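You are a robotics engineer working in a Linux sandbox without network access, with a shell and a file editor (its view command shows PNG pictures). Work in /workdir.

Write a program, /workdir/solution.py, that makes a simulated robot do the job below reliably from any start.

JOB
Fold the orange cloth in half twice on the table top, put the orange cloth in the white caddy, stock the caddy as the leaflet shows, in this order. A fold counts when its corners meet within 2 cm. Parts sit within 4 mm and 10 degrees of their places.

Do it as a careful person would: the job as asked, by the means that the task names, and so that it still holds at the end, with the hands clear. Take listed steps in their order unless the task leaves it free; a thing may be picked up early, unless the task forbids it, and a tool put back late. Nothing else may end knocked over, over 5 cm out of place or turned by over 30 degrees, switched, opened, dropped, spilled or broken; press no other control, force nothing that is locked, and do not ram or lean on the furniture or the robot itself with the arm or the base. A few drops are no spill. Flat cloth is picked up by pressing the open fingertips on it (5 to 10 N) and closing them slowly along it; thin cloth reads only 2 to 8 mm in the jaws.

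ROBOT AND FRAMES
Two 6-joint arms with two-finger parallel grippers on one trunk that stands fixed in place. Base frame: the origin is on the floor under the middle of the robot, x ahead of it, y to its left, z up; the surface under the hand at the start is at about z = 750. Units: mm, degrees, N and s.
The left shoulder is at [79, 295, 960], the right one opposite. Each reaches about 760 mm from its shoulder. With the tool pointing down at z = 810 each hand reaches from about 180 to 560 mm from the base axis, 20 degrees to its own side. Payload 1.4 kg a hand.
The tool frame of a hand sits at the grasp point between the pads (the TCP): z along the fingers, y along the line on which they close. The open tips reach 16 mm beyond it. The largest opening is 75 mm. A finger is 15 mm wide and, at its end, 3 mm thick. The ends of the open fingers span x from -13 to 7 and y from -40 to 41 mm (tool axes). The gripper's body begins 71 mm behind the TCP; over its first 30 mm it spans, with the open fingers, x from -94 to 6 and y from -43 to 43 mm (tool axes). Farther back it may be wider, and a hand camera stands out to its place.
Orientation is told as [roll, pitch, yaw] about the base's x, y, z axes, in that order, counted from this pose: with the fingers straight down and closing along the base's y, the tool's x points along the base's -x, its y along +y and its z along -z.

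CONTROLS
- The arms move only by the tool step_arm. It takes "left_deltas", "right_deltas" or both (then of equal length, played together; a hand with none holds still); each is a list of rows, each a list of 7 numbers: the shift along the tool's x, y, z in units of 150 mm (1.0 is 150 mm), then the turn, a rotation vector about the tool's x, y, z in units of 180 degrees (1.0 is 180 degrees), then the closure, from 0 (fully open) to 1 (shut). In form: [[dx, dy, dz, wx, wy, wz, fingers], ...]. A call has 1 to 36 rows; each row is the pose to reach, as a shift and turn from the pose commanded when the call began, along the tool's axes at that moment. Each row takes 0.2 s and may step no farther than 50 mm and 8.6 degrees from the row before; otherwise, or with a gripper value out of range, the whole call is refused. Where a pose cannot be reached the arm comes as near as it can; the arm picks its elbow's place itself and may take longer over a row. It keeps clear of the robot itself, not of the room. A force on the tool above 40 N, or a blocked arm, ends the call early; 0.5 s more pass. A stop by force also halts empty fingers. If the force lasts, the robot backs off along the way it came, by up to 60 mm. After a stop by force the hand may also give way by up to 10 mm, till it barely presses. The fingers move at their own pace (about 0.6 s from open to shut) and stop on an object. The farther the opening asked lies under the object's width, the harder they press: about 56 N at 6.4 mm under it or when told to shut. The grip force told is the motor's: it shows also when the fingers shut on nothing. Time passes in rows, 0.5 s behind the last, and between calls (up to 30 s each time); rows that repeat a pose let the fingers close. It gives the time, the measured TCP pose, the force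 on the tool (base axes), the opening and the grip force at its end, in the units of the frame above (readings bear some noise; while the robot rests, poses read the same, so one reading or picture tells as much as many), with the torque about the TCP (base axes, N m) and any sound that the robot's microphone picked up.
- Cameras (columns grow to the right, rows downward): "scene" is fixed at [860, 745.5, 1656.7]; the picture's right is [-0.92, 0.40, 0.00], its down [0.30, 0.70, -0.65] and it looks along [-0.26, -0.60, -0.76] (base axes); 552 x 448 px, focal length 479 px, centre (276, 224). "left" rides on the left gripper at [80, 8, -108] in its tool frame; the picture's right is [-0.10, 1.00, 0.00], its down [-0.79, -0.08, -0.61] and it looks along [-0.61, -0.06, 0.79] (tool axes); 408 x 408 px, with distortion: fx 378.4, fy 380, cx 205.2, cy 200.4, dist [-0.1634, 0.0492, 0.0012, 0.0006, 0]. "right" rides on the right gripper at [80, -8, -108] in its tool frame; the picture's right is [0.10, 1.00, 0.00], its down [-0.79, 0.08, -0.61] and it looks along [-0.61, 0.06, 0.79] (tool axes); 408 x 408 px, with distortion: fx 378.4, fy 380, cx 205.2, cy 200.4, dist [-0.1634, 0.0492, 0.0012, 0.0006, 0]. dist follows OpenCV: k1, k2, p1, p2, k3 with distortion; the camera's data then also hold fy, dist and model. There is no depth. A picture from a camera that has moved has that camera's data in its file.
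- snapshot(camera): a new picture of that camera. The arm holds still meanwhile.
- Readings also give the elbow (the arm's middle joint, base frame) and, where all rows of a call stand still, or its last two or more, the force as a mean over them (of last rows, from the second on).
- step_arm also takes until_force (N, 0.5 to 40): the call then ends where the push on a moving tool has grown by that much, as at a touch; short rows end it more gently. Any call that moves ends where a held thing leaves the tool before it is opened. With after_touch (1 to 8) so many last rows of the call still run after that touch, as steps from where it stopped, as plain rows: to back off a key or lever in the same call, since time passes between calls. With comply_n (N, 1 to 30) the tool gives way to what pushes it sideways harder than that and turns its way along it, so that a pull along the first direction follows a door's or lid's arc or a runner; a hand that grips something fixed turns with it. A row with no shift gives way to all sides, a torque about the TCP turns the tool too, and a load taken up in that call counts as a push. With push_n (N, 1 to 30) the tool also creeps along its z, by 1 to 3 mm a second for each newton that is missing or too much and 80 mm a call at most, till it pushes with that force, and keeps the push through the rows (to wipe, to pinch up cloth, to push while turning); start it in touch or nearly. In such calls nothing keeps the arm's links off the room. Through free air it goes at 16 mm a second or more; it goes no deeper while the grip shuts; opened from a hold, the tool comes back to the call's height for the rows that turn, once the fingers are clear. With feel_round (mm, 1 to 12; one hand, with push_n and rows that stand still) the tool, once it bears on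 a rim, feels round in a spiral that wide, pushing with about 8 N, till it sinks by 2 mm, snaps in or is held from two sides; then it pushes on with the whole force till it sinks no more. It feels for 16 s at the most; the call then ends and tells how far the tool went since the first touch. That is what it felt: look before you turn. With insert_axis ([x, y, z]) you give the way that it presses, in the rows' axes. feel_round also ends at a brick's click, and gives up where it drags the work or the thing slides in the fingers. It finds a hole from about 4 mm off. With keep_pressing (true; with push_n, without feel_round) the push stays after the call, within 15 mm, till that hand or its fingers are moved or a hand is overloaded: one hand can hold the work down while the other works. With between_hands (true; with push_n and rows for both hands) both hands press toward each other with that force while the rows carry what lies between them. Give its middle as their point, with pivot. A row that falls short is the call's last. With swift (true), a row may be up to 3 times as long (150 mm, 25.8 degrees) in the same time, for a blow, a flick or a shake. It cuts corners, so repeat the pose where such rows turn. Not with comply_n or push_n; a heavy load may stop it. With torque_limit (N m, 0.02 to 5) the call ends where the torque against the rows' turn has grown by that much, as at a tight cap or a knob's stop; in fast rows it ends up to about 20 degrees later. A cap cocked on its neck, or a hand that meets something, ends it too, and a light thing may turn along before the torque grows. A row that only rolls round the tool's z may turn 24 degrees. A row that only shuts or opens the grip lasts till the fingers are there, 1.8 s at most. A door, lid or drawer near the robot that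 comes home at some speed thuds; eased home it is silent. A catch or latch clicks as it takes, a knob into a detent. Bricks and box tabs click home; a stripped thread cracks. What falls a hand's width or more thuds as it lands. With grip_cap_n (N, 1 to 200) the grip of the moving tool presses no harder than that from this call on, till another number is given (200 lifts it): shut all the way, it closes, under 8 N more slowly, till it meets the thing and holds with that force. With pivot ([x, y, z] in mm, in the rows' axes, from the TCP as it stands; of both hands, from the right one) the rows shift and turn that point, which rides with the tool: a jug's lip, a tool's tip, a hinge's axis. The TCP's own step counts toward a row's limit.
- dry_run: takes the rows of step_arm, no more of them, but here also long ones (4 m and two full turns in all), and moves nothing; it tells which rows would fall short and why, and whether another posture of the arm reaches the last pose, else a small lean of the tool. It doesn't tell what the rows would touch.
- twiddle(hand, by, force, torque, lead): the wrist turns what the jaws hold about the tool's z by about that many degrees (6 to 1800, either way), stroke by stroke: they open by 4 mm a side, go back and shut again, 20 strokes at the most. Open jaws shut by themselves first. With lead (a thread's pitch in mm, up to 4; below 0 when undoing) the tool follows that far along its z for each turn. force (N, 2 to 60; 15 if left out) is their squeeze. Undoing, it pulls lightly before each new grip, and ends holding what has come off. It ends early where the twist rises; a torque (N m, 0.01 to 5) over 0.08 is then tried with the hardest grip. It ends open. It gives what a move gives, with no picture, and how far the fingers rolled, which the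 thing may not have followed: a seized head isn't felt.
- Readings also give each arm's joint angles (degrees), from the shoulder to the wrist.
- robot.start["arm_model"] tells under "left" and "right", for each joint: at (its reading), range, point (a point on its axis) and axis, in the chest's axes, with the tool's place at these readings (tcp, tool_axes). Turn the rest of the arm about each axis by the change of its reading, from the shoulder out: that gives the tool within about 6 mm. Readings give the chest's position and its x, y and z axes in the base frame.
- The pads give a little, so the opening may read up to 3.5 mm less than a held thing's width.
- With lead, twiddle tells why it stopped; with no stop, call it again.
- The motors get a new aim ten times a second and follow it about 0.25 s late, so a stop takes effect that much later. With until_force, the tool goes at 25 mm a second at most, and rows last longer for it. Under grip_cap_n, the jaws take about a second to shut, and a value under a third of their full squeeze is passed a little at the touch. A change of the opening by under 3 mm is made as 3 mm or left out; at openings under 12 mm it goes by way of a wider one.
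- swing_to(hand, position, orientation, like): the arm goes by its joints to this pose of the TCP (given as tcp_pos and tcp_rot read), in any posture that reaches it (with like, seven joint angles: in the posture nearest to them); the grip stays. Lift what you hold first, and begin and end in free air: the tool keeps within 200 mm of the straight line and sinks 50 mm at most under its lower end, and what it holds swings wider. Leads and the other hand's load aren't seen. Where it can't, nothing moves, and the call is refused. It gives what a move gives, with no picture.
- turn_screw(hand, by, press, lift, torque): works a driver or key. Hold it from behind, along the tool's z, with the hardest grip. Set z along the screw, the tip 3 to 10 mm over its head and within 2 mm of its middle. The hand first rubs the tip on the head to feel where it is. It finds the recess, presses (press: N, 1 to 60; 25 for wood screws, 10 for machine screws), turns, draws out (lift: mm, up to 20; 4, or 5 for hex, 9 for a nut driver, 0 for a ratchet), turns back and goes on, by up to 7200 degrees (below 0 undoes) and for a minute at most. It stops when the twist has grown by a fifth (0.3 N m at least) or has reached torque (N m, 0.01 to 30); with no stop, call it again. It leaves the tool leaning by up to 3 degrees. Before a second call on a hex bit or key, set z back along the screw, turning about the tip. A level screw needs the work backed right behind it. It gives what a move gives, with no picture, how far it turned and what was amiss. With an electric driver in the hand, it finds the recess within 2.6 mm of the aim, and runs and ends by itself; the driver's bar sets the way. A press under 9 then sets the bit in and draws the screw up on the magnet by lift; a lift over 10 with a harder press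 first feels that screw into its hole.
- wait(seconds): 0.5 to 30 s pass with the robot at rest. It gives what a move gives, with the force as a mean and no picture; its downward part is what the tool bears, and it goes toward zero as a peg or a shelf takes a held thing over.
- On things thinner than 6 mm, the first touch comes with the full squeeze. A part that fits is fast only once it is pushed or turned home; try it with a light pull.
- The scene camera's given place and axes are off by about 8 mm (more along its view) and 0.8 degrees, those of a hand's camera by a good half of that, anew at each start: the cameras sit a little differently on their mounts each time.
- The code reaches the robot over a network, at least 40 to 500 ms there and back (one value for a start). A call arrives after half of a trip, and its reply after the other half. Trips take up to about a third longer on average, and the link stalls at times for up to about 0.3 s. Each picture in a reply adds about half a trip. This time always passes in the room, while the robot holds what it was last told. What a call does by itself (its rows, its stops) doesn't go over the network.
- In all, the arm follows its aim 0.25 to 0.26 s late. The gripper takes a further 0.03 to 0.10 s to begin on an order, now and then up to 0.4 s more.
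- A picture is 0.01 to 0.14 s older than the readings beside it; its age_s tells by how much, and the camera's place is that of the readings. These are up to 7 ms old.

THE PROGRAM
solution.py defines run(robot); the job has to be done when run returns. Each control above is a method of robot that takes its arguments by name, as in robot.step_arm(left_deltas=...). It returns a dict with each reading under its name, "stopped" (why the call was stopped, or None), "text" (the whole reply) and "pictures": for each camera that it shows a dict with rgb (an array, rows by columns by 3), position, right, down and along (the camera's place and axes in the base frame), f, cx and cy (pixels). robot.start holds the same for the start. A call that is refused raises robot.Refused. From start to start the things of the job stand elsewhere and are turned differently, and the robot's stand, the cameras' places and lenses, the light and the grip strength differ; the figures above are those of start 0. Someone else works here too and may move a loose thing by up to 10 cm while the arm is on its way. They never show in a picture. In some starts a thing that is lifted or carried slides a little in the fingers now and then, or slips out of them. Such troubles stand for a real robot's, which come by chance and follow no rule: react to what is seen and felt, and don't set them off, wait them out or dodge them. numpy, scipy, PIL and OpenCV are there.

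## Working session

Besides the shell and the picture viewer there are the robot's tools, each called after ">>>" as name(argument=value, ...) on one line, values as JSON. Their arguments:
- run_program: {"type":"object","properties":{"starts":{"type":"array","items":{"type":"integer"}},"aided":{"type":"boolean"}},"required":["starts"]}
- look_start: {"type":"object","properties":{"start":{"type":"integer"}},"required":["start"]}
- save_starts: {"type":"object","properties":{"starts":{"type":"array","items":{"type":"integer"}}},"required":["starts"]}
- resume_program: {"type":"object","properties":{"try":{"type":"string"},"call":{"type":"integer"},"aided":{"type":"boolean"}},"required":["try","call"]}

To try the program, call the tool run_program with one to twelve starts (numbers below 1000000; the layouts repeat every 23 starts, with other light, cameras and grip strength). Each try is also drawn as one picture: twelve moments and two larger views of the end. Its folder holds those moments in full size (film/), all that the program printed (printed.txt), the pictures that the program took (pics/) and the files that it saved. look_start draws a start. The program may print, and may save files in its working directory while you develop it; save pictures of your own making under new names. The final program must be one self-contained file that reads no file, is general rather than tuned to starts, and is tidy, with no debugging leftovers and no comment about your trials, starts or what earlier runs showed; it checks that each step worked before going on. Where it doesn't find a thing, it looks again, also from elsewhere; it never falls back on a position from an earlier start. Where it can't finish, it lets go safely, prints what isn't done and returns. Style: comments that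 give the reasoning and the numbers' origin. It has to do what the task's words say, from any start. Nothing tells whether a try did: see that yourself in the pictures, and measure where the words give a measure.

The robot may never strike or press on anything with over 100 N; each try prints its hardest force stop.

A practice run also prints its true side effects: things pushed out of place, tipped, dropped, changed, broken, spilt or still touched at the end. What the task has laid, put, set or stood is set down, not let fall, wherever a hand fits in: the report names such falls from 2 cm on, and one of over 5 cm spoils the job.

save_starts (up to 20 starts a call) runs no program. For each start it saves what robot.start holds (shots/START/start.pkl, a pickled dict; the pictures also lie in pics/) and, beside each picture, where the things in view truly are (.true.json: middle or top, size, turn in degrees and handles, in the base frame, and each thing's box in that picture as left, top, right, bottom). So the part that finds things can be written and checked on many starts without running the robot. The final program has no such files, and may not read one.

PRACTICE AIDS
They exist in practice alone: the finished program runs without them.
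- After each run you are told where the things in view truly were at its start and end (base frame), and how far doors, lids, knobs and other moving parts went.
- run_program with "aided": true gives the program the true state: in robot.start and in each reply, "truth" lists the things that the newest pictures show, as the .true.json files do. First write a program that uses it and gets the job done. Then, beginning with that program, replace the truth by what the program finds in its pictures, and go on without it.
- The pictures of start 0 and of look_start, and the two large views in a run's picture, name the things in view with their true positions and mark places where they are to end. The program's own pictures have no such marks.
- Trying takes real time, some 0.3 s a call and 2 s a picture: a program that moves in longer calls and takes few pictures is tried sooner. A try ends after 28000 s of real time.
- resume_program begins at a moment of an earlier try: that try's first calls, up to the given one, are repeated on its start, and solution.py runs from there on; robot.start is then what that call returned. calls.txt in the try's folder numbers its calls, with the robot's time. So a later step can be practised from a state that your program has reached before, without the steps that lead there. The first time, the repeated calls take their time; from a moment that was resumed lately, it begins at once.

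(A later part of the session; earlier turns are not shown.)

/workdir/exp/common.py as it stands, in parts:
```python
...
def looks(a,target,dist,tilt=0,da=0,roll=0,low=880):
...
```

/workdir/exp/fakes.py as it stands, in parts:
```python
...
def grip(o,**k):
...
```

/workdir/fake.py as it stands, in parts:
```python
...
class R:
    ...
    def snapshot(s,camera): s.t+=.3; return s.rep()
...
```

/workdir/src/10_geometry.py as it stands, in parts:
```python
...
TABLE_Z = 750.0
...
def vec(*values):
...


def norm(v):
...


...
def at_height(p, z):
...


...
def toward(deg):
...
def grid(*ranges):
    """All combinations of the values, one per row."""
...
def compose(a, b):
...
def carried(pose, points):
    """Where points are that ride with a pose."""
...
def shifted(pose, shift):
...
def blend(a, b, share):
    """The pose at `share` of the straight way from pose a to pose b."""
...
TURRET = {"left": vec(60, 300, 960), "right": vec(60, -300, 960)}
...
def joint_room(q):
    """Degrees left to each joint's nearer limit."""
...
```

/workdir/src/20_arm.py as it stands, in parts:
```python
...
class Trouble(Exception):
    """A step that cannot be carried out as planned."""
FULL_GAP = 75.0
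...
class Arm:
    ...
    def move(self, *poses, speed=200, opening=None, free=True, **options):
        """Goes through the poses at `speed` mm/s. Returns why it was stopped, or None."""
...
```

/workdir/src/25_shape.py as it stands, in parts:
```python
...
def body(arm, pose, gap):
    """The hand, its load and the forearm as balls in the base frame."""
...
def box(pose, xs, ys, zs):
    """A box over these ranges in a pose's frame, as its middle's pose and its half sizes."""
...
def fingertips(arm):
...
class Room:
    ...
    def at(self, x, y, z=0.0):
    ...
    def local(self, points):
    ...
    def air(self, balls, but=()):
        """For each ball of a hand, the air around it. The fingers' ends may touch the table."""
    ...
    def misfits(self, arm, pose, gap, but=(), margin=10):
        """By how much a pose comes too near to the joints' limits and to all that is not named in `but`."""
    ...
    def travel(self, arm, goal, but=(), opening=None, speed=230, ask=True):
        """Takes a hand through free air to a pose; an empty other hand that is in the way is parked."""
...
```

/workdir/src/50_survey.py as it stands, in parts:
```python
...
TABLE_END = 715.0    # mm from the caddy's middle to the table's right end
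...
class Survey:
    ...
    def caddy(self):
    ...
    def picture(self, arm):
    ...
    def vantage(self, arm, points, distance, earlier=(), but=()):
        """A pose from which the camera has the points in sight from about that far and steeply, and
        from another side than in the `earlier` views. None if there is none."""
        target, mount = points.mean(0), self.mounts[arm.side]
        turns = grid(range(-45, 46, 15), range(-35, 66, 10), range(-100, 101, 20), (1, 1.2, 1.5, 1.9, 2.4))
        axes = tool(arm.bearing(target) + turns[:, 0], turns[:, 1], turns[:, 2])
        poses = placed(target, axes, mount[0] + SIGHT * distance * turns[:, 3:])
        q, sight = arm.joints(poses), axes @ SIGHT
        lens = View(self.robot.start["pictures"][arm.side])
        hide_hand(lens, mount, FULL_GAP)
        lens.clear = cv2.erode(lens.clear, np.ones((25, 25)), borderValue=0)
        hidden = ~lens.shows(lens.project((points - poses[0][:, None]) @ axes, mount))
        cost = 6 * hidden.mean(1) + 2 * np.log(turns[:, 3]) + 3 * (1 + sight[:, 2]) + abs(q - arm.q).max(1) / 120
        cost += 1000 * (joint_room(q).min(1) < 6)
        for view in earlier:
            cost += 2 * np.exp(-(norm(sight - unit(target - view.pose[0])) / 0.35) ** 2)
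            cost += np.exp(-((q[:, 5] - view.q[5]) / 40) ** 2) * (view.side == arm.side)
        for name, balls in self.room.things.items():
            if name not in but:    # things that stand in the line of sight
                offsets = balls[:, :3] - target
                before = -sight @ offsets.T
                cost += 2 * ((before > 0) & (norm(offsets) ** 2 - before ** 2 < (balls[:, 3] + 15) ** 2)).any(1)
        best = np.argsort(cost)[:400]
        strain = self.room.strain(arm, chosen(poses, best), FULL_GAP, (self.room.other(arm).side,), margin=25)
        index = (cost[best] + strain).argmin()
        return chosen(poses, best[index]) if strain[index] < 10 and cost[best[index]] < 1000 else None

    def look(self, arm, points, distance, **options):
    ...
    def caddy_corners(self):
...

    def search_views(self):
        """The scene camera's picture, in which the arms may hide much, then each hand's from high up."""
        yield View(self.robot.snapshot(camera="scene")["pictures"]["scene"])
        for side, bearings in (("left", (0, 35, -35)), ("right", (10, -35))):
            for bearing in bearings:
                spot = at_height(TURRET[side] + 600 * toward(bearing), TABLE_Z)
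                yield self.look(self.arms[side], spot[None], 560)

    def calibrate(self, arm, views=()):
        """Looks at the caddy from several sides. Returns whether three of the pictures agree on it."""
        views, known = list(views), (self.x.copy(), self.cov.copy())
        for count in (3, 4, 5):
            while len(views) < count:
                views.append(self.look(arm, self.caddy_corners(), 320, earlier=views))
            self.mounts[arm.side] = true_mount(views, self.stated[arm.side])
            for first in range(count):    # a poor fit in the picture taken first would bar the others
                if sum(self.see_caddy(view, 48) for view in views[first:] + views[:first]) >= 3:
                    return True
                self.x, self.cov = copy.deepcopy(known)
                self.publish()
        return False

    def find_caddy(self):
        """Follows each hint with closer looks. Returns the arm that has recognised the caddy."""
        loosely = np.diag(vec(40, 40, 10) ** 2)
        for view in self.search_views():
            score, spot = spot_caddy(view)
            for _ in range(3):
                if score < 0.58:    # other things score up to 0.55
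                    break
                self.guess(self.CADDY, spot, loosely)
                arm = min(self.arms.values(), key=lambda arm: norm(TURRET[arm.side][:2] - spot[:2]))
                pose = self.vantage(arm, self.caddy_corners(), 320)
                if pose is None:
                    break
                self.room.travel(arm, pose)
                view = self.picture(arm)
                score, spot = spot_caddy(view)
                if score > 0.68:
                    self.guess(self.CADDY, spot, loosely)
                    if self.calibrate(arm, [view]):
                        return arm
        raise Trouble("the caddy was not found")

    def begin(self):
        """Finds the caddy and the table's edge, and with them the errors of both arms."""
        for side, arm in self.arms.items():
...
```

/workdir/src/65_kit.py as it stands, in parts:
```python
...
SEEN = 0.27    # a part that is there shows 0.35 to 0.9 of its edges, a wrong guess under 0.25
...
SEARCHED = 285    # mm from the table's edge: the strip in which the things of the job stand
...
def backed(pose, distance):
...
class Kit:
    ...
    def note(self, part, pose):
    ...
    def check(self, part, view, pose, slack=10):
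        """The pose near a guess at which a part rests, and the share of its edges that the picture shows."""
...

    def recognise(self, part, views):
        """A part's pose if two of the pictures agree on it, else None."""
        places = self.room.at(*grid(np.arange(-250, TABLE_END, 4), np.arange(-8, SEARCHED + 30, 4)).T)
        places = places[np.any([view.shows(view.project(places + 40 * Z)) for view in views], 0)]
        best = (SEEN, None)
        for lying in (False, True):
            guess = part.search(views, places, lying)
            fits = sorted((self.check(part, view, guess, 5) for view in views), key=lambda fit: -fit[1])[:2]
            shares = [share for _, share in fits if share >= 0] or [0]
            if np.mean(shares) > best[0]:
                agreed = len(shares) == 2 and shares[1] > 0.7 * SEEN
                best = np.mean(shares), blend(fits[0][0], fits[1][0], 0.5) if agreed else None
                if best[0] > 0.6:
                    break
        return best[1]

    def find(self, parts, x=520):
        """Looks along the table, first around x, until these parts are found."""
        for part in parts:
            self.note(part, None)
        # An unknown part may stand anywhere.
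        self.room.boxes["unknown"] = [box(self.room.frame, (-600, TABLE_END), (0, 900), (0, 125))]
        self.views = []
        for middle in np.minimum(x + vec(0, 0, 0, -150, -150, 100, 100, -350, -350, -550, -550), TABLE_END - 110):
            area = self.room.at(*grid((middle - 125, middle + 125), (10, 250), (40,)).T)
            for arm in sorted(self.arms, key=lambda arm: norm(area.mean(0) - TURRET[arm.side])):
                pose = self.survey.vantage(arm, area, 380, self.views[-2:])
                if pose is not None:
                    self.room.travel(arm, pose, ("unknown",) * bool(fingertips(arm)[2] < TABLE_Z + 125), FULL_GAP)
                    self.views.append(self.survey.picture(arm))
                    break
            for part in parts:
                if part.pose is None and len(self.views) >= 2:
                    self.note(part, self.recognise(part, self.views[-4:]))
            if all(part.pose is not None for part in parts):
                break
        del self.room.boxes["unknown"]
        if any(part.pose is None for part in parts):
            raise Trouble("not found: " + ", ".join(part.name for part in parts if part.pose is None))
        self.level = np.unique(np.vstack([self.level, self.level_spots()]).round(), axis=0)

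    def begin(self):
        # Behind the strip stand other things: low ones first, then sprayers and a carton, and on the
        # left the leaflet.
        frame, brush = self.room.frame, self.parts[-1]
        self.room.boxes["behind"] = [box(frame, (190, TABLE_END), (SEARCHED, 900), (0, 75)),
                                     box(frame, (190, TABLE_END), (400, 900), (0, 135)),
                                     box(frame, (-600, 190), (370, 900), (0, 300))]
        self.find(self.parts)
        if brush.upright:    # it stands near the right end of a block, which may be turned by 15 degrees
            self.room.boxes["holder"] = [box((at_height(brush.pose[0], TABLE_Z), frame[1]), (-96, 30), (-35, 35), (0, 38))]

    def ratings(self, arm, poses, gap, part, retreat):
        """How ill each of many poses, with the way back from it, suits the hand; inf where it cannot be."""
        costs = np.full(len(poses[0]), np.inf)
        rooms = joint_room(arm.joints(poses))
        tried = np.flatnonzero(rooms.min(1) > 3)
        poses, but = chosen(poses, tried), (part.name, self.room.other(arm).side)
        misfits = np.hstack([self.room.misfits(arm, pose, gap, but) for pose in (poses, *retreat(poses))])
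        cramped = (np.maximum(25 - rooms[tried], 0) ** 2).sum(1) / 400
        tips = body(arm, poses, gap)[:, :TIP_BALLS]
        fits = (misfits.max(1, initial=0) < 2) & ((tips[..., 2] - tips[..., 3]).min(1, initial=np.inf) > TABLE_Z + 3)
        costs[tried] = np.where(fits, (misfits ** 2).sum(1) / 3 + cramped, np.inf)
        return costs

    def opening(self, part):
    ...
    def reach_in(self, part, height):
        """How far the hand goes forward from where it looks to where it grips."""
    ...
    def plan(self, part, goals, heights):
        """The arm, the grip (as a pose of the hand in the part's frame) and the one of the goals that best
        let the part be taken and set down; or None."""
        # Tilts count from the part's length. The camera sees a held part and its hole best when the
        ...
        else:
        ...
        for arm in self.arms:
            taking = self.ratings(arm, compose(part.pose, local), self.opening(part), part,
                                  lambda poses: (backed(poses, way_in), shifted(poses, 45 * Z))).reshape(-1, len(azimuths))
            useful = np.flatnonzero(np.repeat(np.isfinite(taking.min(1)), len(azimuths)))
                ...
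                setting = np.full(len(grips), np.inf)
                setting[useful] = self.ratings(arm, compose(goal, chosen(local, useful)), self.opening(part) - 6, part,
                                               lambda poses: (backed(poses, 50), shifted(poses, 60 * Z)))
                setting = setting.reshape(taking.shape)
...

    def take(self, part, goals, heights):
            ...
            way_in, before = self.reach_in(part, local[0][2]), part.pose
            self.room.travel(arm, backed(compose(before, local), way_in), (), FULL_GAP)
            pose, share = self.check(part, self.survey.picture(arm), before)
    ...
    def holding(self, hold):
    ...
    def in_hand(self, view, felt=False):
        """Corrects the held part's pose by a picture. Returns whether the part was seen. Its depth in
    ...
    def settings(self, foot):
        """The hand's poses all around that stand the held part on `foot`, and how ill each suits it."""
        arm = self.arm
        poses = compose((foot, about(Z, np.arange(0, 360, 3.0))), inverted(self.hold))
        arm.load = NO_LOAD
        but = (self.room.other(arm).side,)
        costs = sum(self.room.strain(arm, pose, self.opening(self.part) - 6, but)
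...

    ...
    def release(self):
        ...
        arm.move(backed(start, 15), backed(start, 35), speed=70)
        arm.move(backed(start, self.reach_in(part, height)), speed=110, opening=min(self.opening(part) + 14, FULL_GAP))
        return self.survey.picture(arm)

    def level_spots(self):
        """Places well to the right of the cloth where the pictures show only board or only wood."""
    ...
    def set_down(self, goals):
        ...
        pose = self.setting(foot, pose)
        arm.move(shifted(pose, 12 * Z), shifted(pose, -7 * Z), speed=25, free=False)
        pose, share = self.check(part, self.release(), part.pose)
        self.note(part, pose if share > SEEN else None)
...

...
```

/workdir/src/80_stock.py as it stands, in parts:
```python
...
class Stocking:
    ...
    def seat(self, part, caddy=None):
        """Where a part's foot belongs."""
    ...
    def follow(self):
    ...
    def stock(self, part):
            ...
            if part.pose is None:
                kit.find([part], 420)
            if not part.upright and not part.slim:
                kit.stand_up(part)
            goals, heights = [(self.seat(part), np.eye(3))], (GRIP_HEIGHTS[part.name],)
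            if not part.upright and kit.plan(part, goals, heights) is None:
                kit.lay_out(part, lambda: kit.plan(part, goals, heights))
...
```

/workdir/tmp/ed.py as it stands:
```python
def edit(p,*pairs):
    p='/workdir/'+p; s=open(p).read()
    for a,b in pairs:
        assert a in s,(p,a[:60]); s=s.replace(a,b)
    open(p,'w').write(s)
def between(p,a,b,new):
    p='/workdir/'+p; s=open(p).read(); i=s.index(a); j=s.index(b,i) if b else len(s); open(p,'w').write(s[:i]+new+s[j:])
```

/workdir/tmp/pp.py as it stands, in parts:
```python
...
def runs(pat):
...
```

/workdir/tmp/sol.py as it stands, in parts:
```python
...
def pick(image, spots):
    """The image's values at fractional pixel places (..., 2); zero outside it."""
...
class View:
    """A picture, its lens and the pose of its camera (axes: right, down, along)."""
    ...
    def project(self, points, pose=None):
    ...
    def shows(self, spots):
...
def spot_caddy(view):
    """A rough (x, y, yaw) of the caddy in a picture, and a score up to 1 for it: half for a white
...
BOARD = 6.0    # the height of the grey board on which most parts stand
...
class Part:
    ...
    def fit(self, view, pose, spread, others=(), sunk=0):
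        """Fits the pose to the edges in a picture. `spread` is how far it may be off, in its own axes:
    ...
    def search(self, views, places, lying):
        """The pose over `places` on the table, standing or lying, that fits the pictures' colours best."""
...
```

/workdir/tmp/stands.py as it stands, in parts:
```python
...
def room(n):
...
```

View /workdir/tmp/a.png

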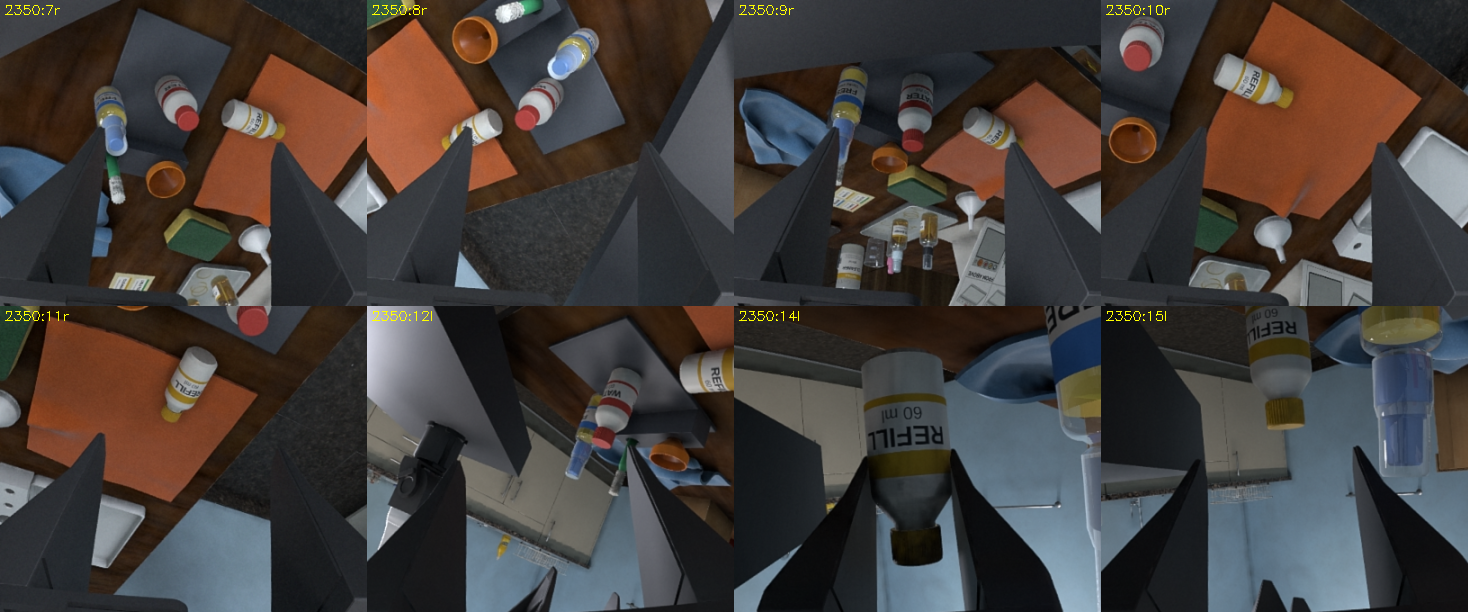

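```bash
cd /workdir/tmp; cat > e.py <<'E'
from ed import *
between('src/50_survey.py','    def search_views(self):','    def calibrate(',
'''    def search_views(self):
        """The scene camera's picture, in which the arms may hide much, then each hand's from high up."""
        yield View(self.robot.snapshot(camera="scene")["pictures"]["scene"])
        views = []
        for side, bearing in (*[("left", b) for b in (0, 35, 10, -35, 20, -15)], *[("right", b) for b in (10, -35, 40)]):
            spot = at_height(TURRET[side] + 600 * toward(bearing), TABLE_Z)
            views.append(self.look(self.arms[side], spot[None], 560, earlier=views[-2:]))
            yield views[-1]

''')
between('src/50_survey.py','    def find_caddy(self):','    def begin(',
'''    def find_caddy(self):
        """Follows each hint with closer looks. Returns the arm that has recognised the caddy."""
        loosely = np.diag(vec(40, 40, 10) ** 2)
        for view in self.search_views():
            (score, spot), views = spot_caddy(view), []
            # In full view the caddy scores over 0.7. Half hidden it scores about 0.5, as other things do,
            # so a weak hint is checked from farther off.
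            while len(views) < 3 and score > (0.5 if hasattr(view, "side") else 0.62):
                self.guess(self.CADDY, spot, loosely)
                arm = min(self.arms.values(), key=lambda arm: norm(TURRET[arm.side][:2] - spot[:2]))
                pose = self.vantage(arm, self.caddy_corners(), 320 if score > 0.68 else 440, views)
                if pose is None:
                    break
                self.room.travel(arm, pose)
                view = self.picture(arm)
                views.append(view)
                score, spot = spot_caddy(view)
                if score > 0.68:
                    self.guess(self.CADDY, spot, loosely)
                    if self.calibrate(arm, [view]):
                        return arm
        raise Trouble("the caddy was not found")

''')
edit('src/50_survey.py',("        cost += 1000 * (joint_room(q).min(1) < 6)\n","        cost += 1000 * (joint_room(q).min(1) < 6) + 30 * np.maximum(sight[:, 2] + 0.7, 0)\n"))
between('src/65_kit.py','    def recognise(','    def begin(',
'''    def recognise(self, part, views):
        """A part's likeliest pose in the pictures, or None, and whether two of them agree on it."""
        places = self.room.at(*grid(np.arange(-250, TABLE_END, 4), np.arange(-8, SEARCHED + 10, 4)).T)
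        places = places[np.any([view.shows(view.project(places + 40 * Z)) for view in views], 0)]
        best = (SEEN + 0.05, None, False)
        for lying in (False, True):
            part.level = BOARD / 2
            guess = part.search(views, places, lying)
            fits = sorted((self.check(part, view, guess, 5) for view in views), key=lambda fit: -fit[1])[:2]
            shares = [share for _, share in fits if share >= 0] or [0]
            if np.mean(shares) > best[0] and self.room.local(carried(fits[0][0], part.length / 2 * Z))[1] < SEARCHED + 10:
                agreed = len(shares) == 2 and shares[1] > 0.7 * SEEN
                best = np.mean(shares), blend(fits[0][0], fits[1][0], 0.5 * agreed), agreed
                if best[0] > 0.6:
                    break
        return best[1:]

    def find(self, parts, x=520):
        """Looks along the table, first around x, until these parts are found."""
        for part in parts:
            self.note(part, None)
        # An unknown part may stand anywhere.
        self.room.boxes["unknown"] = [box(self.room.frame, (-600, TABLE_END), (0, 900), (0, 125))]
        areas = [self.room.at(*grid((middle - 125, middle + 125), (10, 250), (40,)).T) for middle in
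                 np.minimum(x + vec(0, 0, 0, -150, -150, 100, 100, -350, -350, -550, -550), TABLE_END - 110)]
        self.views, hinted = [], None
        while areas and len(self.views) < 16 and any(part.pose is None for part in parts):
            # What one picture alone has shown is looked at next, but not twice running.
            hinted = None if hinted is None else carried(hinted, grid((-40, 40), (-40, 40), (0, 100)))
            area = areas.pop(0) if hinted is None else hinted
            for arm in sorted(self.arms, key=lambda arm: norm(area.mean(0) - TURRET[arm.side])):
                pose = self.survey.vantage(arm, area, 380 if hinted is None else 320, self.views[-2:])
                if pose is not None:
                    self.room.travel(arm, pose, ("unknown",) * bool(fingertips(arm)[2] < TABLE_Z + 125), FULL_GAP)
                    self.views.append(self.survey.picture(arm))
                    break
            followed, hinted = hinted is not None, None
            for part in parts:
                if part.pose is None and len(self.views) >= 2:
                    pose, agreed = self.recognise(part, self.views[-4:])
                    self.note(part, pose if agreed else None)
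                    hinted = hinted if agreed or followed or pose is None else pose
        del self.room.boxes["unknown"]
        if any(part.pose is None for part in parts):
            raise Trouble("not found: " + ", ".join(part.name for part in parts if part.pose is None))
        self.level = np.unique(np.vstack([self.level, self.level_spots()]).round(), axis=0)

''')
edit('src/65_kit.py',
('''    def ratings(self, arm, poses, gap, part, retreat):
        """How ill each of many poses, with the way back from it, suits the hand; inf where it cannot be."""''',
'''    def ratings(self, arm, poses, gap, part, back):
        """How ill each of many poses suits the hand, together with the ways up from it and `back` to where
        it looks with open fingers; inf where it cannot be."""'''),
("        misfits = np.hstack([self.room.misfits(arm, pose, gap, but) for pose in (poses, *retreat(poses))])\n",
 "        misfits = np.hstack([self.room.misfits(arm, pose, width, but) for pose, width in\n"
 "                             ((poses, gap), (shifted(poses, 50 * Z), gap), (backed(poses, back), min(gap + 20, FULL_GAP)))])\n"),
("""            taking = self.ratings(arm, compose(part.pose, local), self.opening(part), part,
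                                  lambda poses: (backed(poses, way_in), shifted(poses, 45 * Z))).reshape(-1, len(azimuths))""",
"""            taking = self.ratings(arm, compose(part.pose, local), self.opening(part), part, way_in).reshape(-1, len(azimuths))"""),
("""self.opening(part) - 6, part,
                                               lambda poses: (backed(poses, 50), shifted(poses, 60 * Z)))""","""self.opening(part) - 6, part, way_in)"""),
("            self.room.travel(arm, backed(compose(before, local), way_in), (), FULL_GAP)","            self.room.travel(arm, backed(compose(before, local), way_in), (), min(self.opening(part) + 20, FULL_GAP))"),
("""        arm.move(backed(start, self.reach_in(part, height)), speed=110, opening=min(self.opening(part) + 14, FULL_GAP))
""","""        back, wider = backed(start, self.reach_in(part, height)), min(self.opening(part) + 14, FULL_GAP)
        roomy = self.room.air(body(arm, blend(start, back, 0.8), wider), (part.name,)).min() > 8
        arm.move(back, speed=110, opening=wider if roomy else None)
"""),
("""        arm.move(shifted(pose, 12 * Z), shifted(pose, -7 * Z), speed=25, free=False)
        pose, share""","""        if arm.move(shifted(pose, 12 * Z), shifted(pose, -7 * Z), speed=25, free=False) and (arm.pose[0] - pose[0])[2] > 5:
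            self.level = self.level[norm(self.level - foot) > 40]
            raise Trouble(f"the hand cannot come down there with the {part.name}")
        pose, share"""),
("""        arm = self.arm
        if arm is not None and (arm.gap < 5 or not self.in_hand(self.survey.picture(arm))):
            grip({arm: [self.opening(self.part)] * 2})
            self.holding(None)""",
"""        self.room.boxes.pop("unknown", None)
        arm = self.arm
        if arm is not None and (arm.gap < 5 or not self.in_hand(self.survey.picture(arm))):
            self.holding(None)
        for arm in self.arms:
            if arm is not self.arm and arm.opening < arm.gap - 2:
                grip({arm: [min(arm.gap + 14, FULL_GAP)] * 2})
                arm.move(backed(arm.pose, 40), speed=80)"""))
edit('src/80_stock.py',
("""                kit.find([part], 420)
""","""                kit.find([part], 420)
            if norm((part.pose[0] - self.seat(part))[:2]) < 15 and part.upright:    # it has got there after all
                kit.seated.append(part)
                return self.follow()
"""))
E
python e.py; cd ..; ./mk.sh exp/s1.py; cat exp/fakes.py | grep -n "recognise\|find" ; timeout 500 python fake.py 0 4 7 11 13
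```

```text
8:    c=find(_truth(),'white caddy','top') or find(json.load(open('/workdir/shots/20/pics/000_scene.true.json'))['things'],'white caddy','top')
14:    t=find(_truth(),_TN[part.name])
19:Kit.recognise=_rec
CRASH ValueError('The truth value of an array with more than one element is ambiguous. Use a.any() or a.all()')
0 time 13 cpu 0.1
CRASH ValueError('The truth value of an array with more than one element is ambiguous. Use a.any() or a.all()')
4 time 13 cpu 0.1
CRASH ValueError('The truth value of an array with more than one element is ambiguous. Use a.any() or a.all()')
7 time 12 cpu 0.1
CRASH ValueError('The truth value of an array with more than one element is ambiguous. Use a.any() or a.all()')
11 time 14 cpu 0.1
CRASH ValueError('The truth value of an array with more than one element is ambiguous. Use a.any() or a.all()')
13 time 14 cpu 0.1
```

```bash
cd /workdir; sed -i 's/^Kit.recognise=_rec/Kit.recognise=lambda *a:(_rec(*a),True)/' exp/fakes.py; timeout 500 python fake.py 0 4 7 11 13; cat exp/fakes.py | cut -c1-220; cat fake.py | cut -c1-200 | head -40
```

```text
found 13 drawn 64 spr 102 ref 132 wat 163 fun 199 bru 226 back 249 [ 0. -0. -0.]
0 time 252 cpu 2.8
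found 13 up 40 drawn 94 spr 131 ref 169 wat 223 fun 252 bru 282 back 311 [ 0.  0. -0.]
4 time 314 cpu 3.1
found 12 up 70 drawn 117 spr 165 ref 192 wat 220 fun 247 bru 277 back 300 [ 0. -0.  0.]
7 time 303 cpu 7.2
found 14 [cramped] up 84 drawn 136 spr 183 ref 230 wat 282 fun 313 bru 346 back 374 [-0.  0.  0.]
11 time 377 cpu 15.1
found 14 up 42 drawn 92 spr 118 ref 145 wat 192 fun 218 bru 248 back 274 [ 0. -0. -0.]
13 time 276 cpu 2.9
import json,glob
def _truth():
    T=[]
    for f in glob.glob(f'/workdir/shots/{START}/pics/*.true.json'): T+=json.load(open(f))['things']
    return T
def _begin(s):
    for side,arm in s.arms.items(): arm.swing(PARKED[side])
    c=find(_truth(),'white caddy','top') or find(json.load(open('/workdir/shots/20/pics/000_scene.true.json'))['things'],'white caddy','top')
    s.guess(s.CADDY,np.r_[c['top'][:2],c['yaw']],np.eye(3)); s.room.frame=s.caddy
    s.guess(s.EDGE,np.r_[carried(s.caddy,-170*Y)[:2],c['yaw']],np.eye(3)); return []
Survey.begin=_begin
_TN=dict(zip(OUTLINES,('sealed blue spray','small refill bottle','small water bottle','orange funnel','neck brush')))
def _rec(s,part,views):
    t=find(_truth(),_TN[part.name])
    if t is None: return s.room.at(*{'spray':(560,110),'refill bottle':(500,60),'water bottle':(500,130),'funnel':(500,210),'brush':(563,205)}[part.name],6),np.eye(3)
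    c=vec(*t['centre'])
    if t['tilt']<30: return at_height(c,756),np.eye(3)
    d=s.room.frame[1][:,0]*np.sign(s.room.local(c)[0]-500); return at_height(c,750+part.radius)-d*part.length/2,along(d)
Kit.recognise=lambda *a:(_rec(*a),True)
Kit.level_spots=lambda s:s.room.at(*grid((520,550,640,670),(60,100,140,180),(3,)).T)
Part.fit=lambda s,v,pose,*a:((pose[0]-(5*Z if len(a)>2 and a[0][0]==3 else 0),pose[1]),.6)
sight_caddy=lambda *a:None
_g=grip
def grip(o,**k):
    r=_g(o,**k)
    for a,rows in o.items():
        if rows[-1]==0:
            P=[p for p in NOW['K'].parts if p.pose is not None and clearance(np.r_[a.pose[0],0][None],p.balls())[0]<6]
            if P: a.gap=2*P[0].radius-1.5
    return r
_ki=Kit.__init__
def _kinit(s,*a): NOW['K']=s; _ki(s,*a)
Kit.__init__=_kinit
Stocking.sight_seat=lambda s,p,*a:s.seat(p)
# kinematic stand-in for the robot, to catch plain bugs before a run
import pickle,sys,json,os,time,numpy as np
os.makedirs('/workdir/tmp/fk',exist_ok=True); os.chdir('/workdir/tmp/fk')
G={}; exec(compile(open('/workdir/tmp/sol.py').read(),'/workdir/tmp/sol.py','exec'),G)
class R:
    class Refused(Exception): pass
    def __init__(s,n):
        s.start=pickle.load(open(f'/workdir/shots/{n}/start.pkl','rb')); s.start['truth']=json.load(open(f'/workdir/shots/{n}/pics/000_scene.true.json'))['things']
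        s.c={h:(np.array(s.start[h+'_tcp_pos']),G['from_rpy'](s.start[h+'_tcp_rot'])) for h in('left','right')}; s.t=0; s.gap={h:75. for h in s.c}
        s.m={h:G['stated_mount'](s,h) for h in s.c}
    def rep(s):
        r=dict(s.start); r['stopped']=None; r['text']=''; r['time_s']=round(s.t,1); r['pictures']=dict(r['pictures'])
        for h,(p,A) in s.c.items():
            r[h+'_tcp_pos']=p.tolist(); r[h+'_tcp_rot']=G['to_rpy'](A).tolist(); c=G['compose']((p,A),s.m[h]); r[h+'_finger_gap']=max(s.gap[h],3)
            r['pictures'][h]=dict(r['pictures'][h],position=c[0],right=c[1][:,0],down=c[1][:,1],along=c[1][:,2])
        return r
    def step_arm(s,**k):
        for h in s.c:
            if h+'_deltas' in k:
                d=np.array(k[h+'_deltas']); assert len(d)<=36; p,A=s.c[h]; s.c[h]=(p+A@d[-1,:3]*150,A@G['turn'](d[-1,3:6]*180)); s.gap[h]=75*(1-d[-1,6]); assert 0<=d[:,6].min()<=d[:,6].max()<=1
        s.t+=len(d)*.2+.7; return s.rep()
    def swing_to(s,hand,position,orientation): s.c[hand]=(np.array(position),G['from_rpy'](orientation)); s.t+=2.5; return s.rep()
    def snapshot(s,camera): s.t+=.3; return s.rep()
    def wait(s,seconds): s.t+=seconds; return s.rep()
G["Survey"].see_caddy=lambda s,*a:True
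G["Survey"].see_edge=lambda s,*a:True
G['true_mount']=lambda v,m:m
if os.path.exists('/workdir/exp/fakes.py'): exec(open('/workdir/exp/fakes.py').read(),G)
for n in sys.argv[1:]: r=R(int(n)); t=time.process_time(); G['START']=int(n); G['run'](r); print(n,'time',round(r.t),'cpu',round(time.process_time()-t,1))
```

```bash
cd /workdir/tmp; cat > col.py <<'E'
from pp import *
for k,D in runs('02[67]_*'):
    C=[];W=[]
    for e in D['pics'][:10]:
        v=e['view']; t=find(e['truth'],'orange cloth')
        if v.side=='scene' or not t: continue
        F=D['frame']; t0=cv2.GaussianBlur(v.tone,(0,0),.8)
        for L,pts in((C,grid(np.arange(200,340,4),np.arange(60,240,4),[6])),(W,np.vstack([grid(np.arange(-120,125,3),np.arange(8,45,3),[0]),grid(np.arange(600,680,3),np.arange(8,45,3),[0])]))):
            s=v.project(carried(F,pts)); ok=v.shows(s); L.append(pick(t0,s[ok]))
    o=[]
    for L in(C,W):
        L=np.vstack(L); r=(L[:,0]-L[:,1])/L[:,0]; o+=[(np.percentile(r,(15,50,99))*100).round().astype(int),np.percentile(L[:,0],(15,50,99)).round().astype(int)]
    print(k,*o)
E
python col.py
```

```text
2323 [26 29 30] [12 13 14] [16 18 23] [7 8 9]
2327 [23 25 31] [12 13 14] [ 3 17 25] [ 7  8 10]
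2328 [16 22 31] [12 13 14] [11 14 20] [7 8 9]
2329 [21 25 29] [12 13 14] [16 18 23] [ 7  8 10]
2330 [17 26 29] [12 13 14] [13 16 21] [ 7  8 11]
2332 [24 27 30] [12 12 13] [17 19 24] [7 8 9]
2334 [24 28 31] [13 15 16] [ 0 17 25] [ 7  9 13]
2336 [25 27 29] [11 11 15] [14 16 22] [6 7 9]
2337 [20 27 30] [12 12 14] [15 18 23] [7 7 9]
2338 [24 27 30] [13 13 14] [16 18 23] [7 8 9]
2339 [22 25 29] [13 13 15] [14 18 23] [7 8 9]
2342 [27 29 32] [12 12 13] [17 20 26] [6 8 9]
2346 [26 28 30] [12 12 13] [16 18 23] [7 8 9]
2350 [22 25 29] [12 12 14] [15 18 24] [ 7  7 10]
2352 [22 25 30] [12 13 14] [16 19 25] [ 7  8 10]
2353 [24 26 28] [14 14 15] [16 18 22] [ 8  9 11]
2357 [23 26 28] [13 14 15] [14 17 21] [8 8 9]
2359 [27 29 31] [13 14 15] [17 20 24] [ 7  8 11]
2362 [23 26 30] [12 13 14] [15 19 24] [7 7 9]
```

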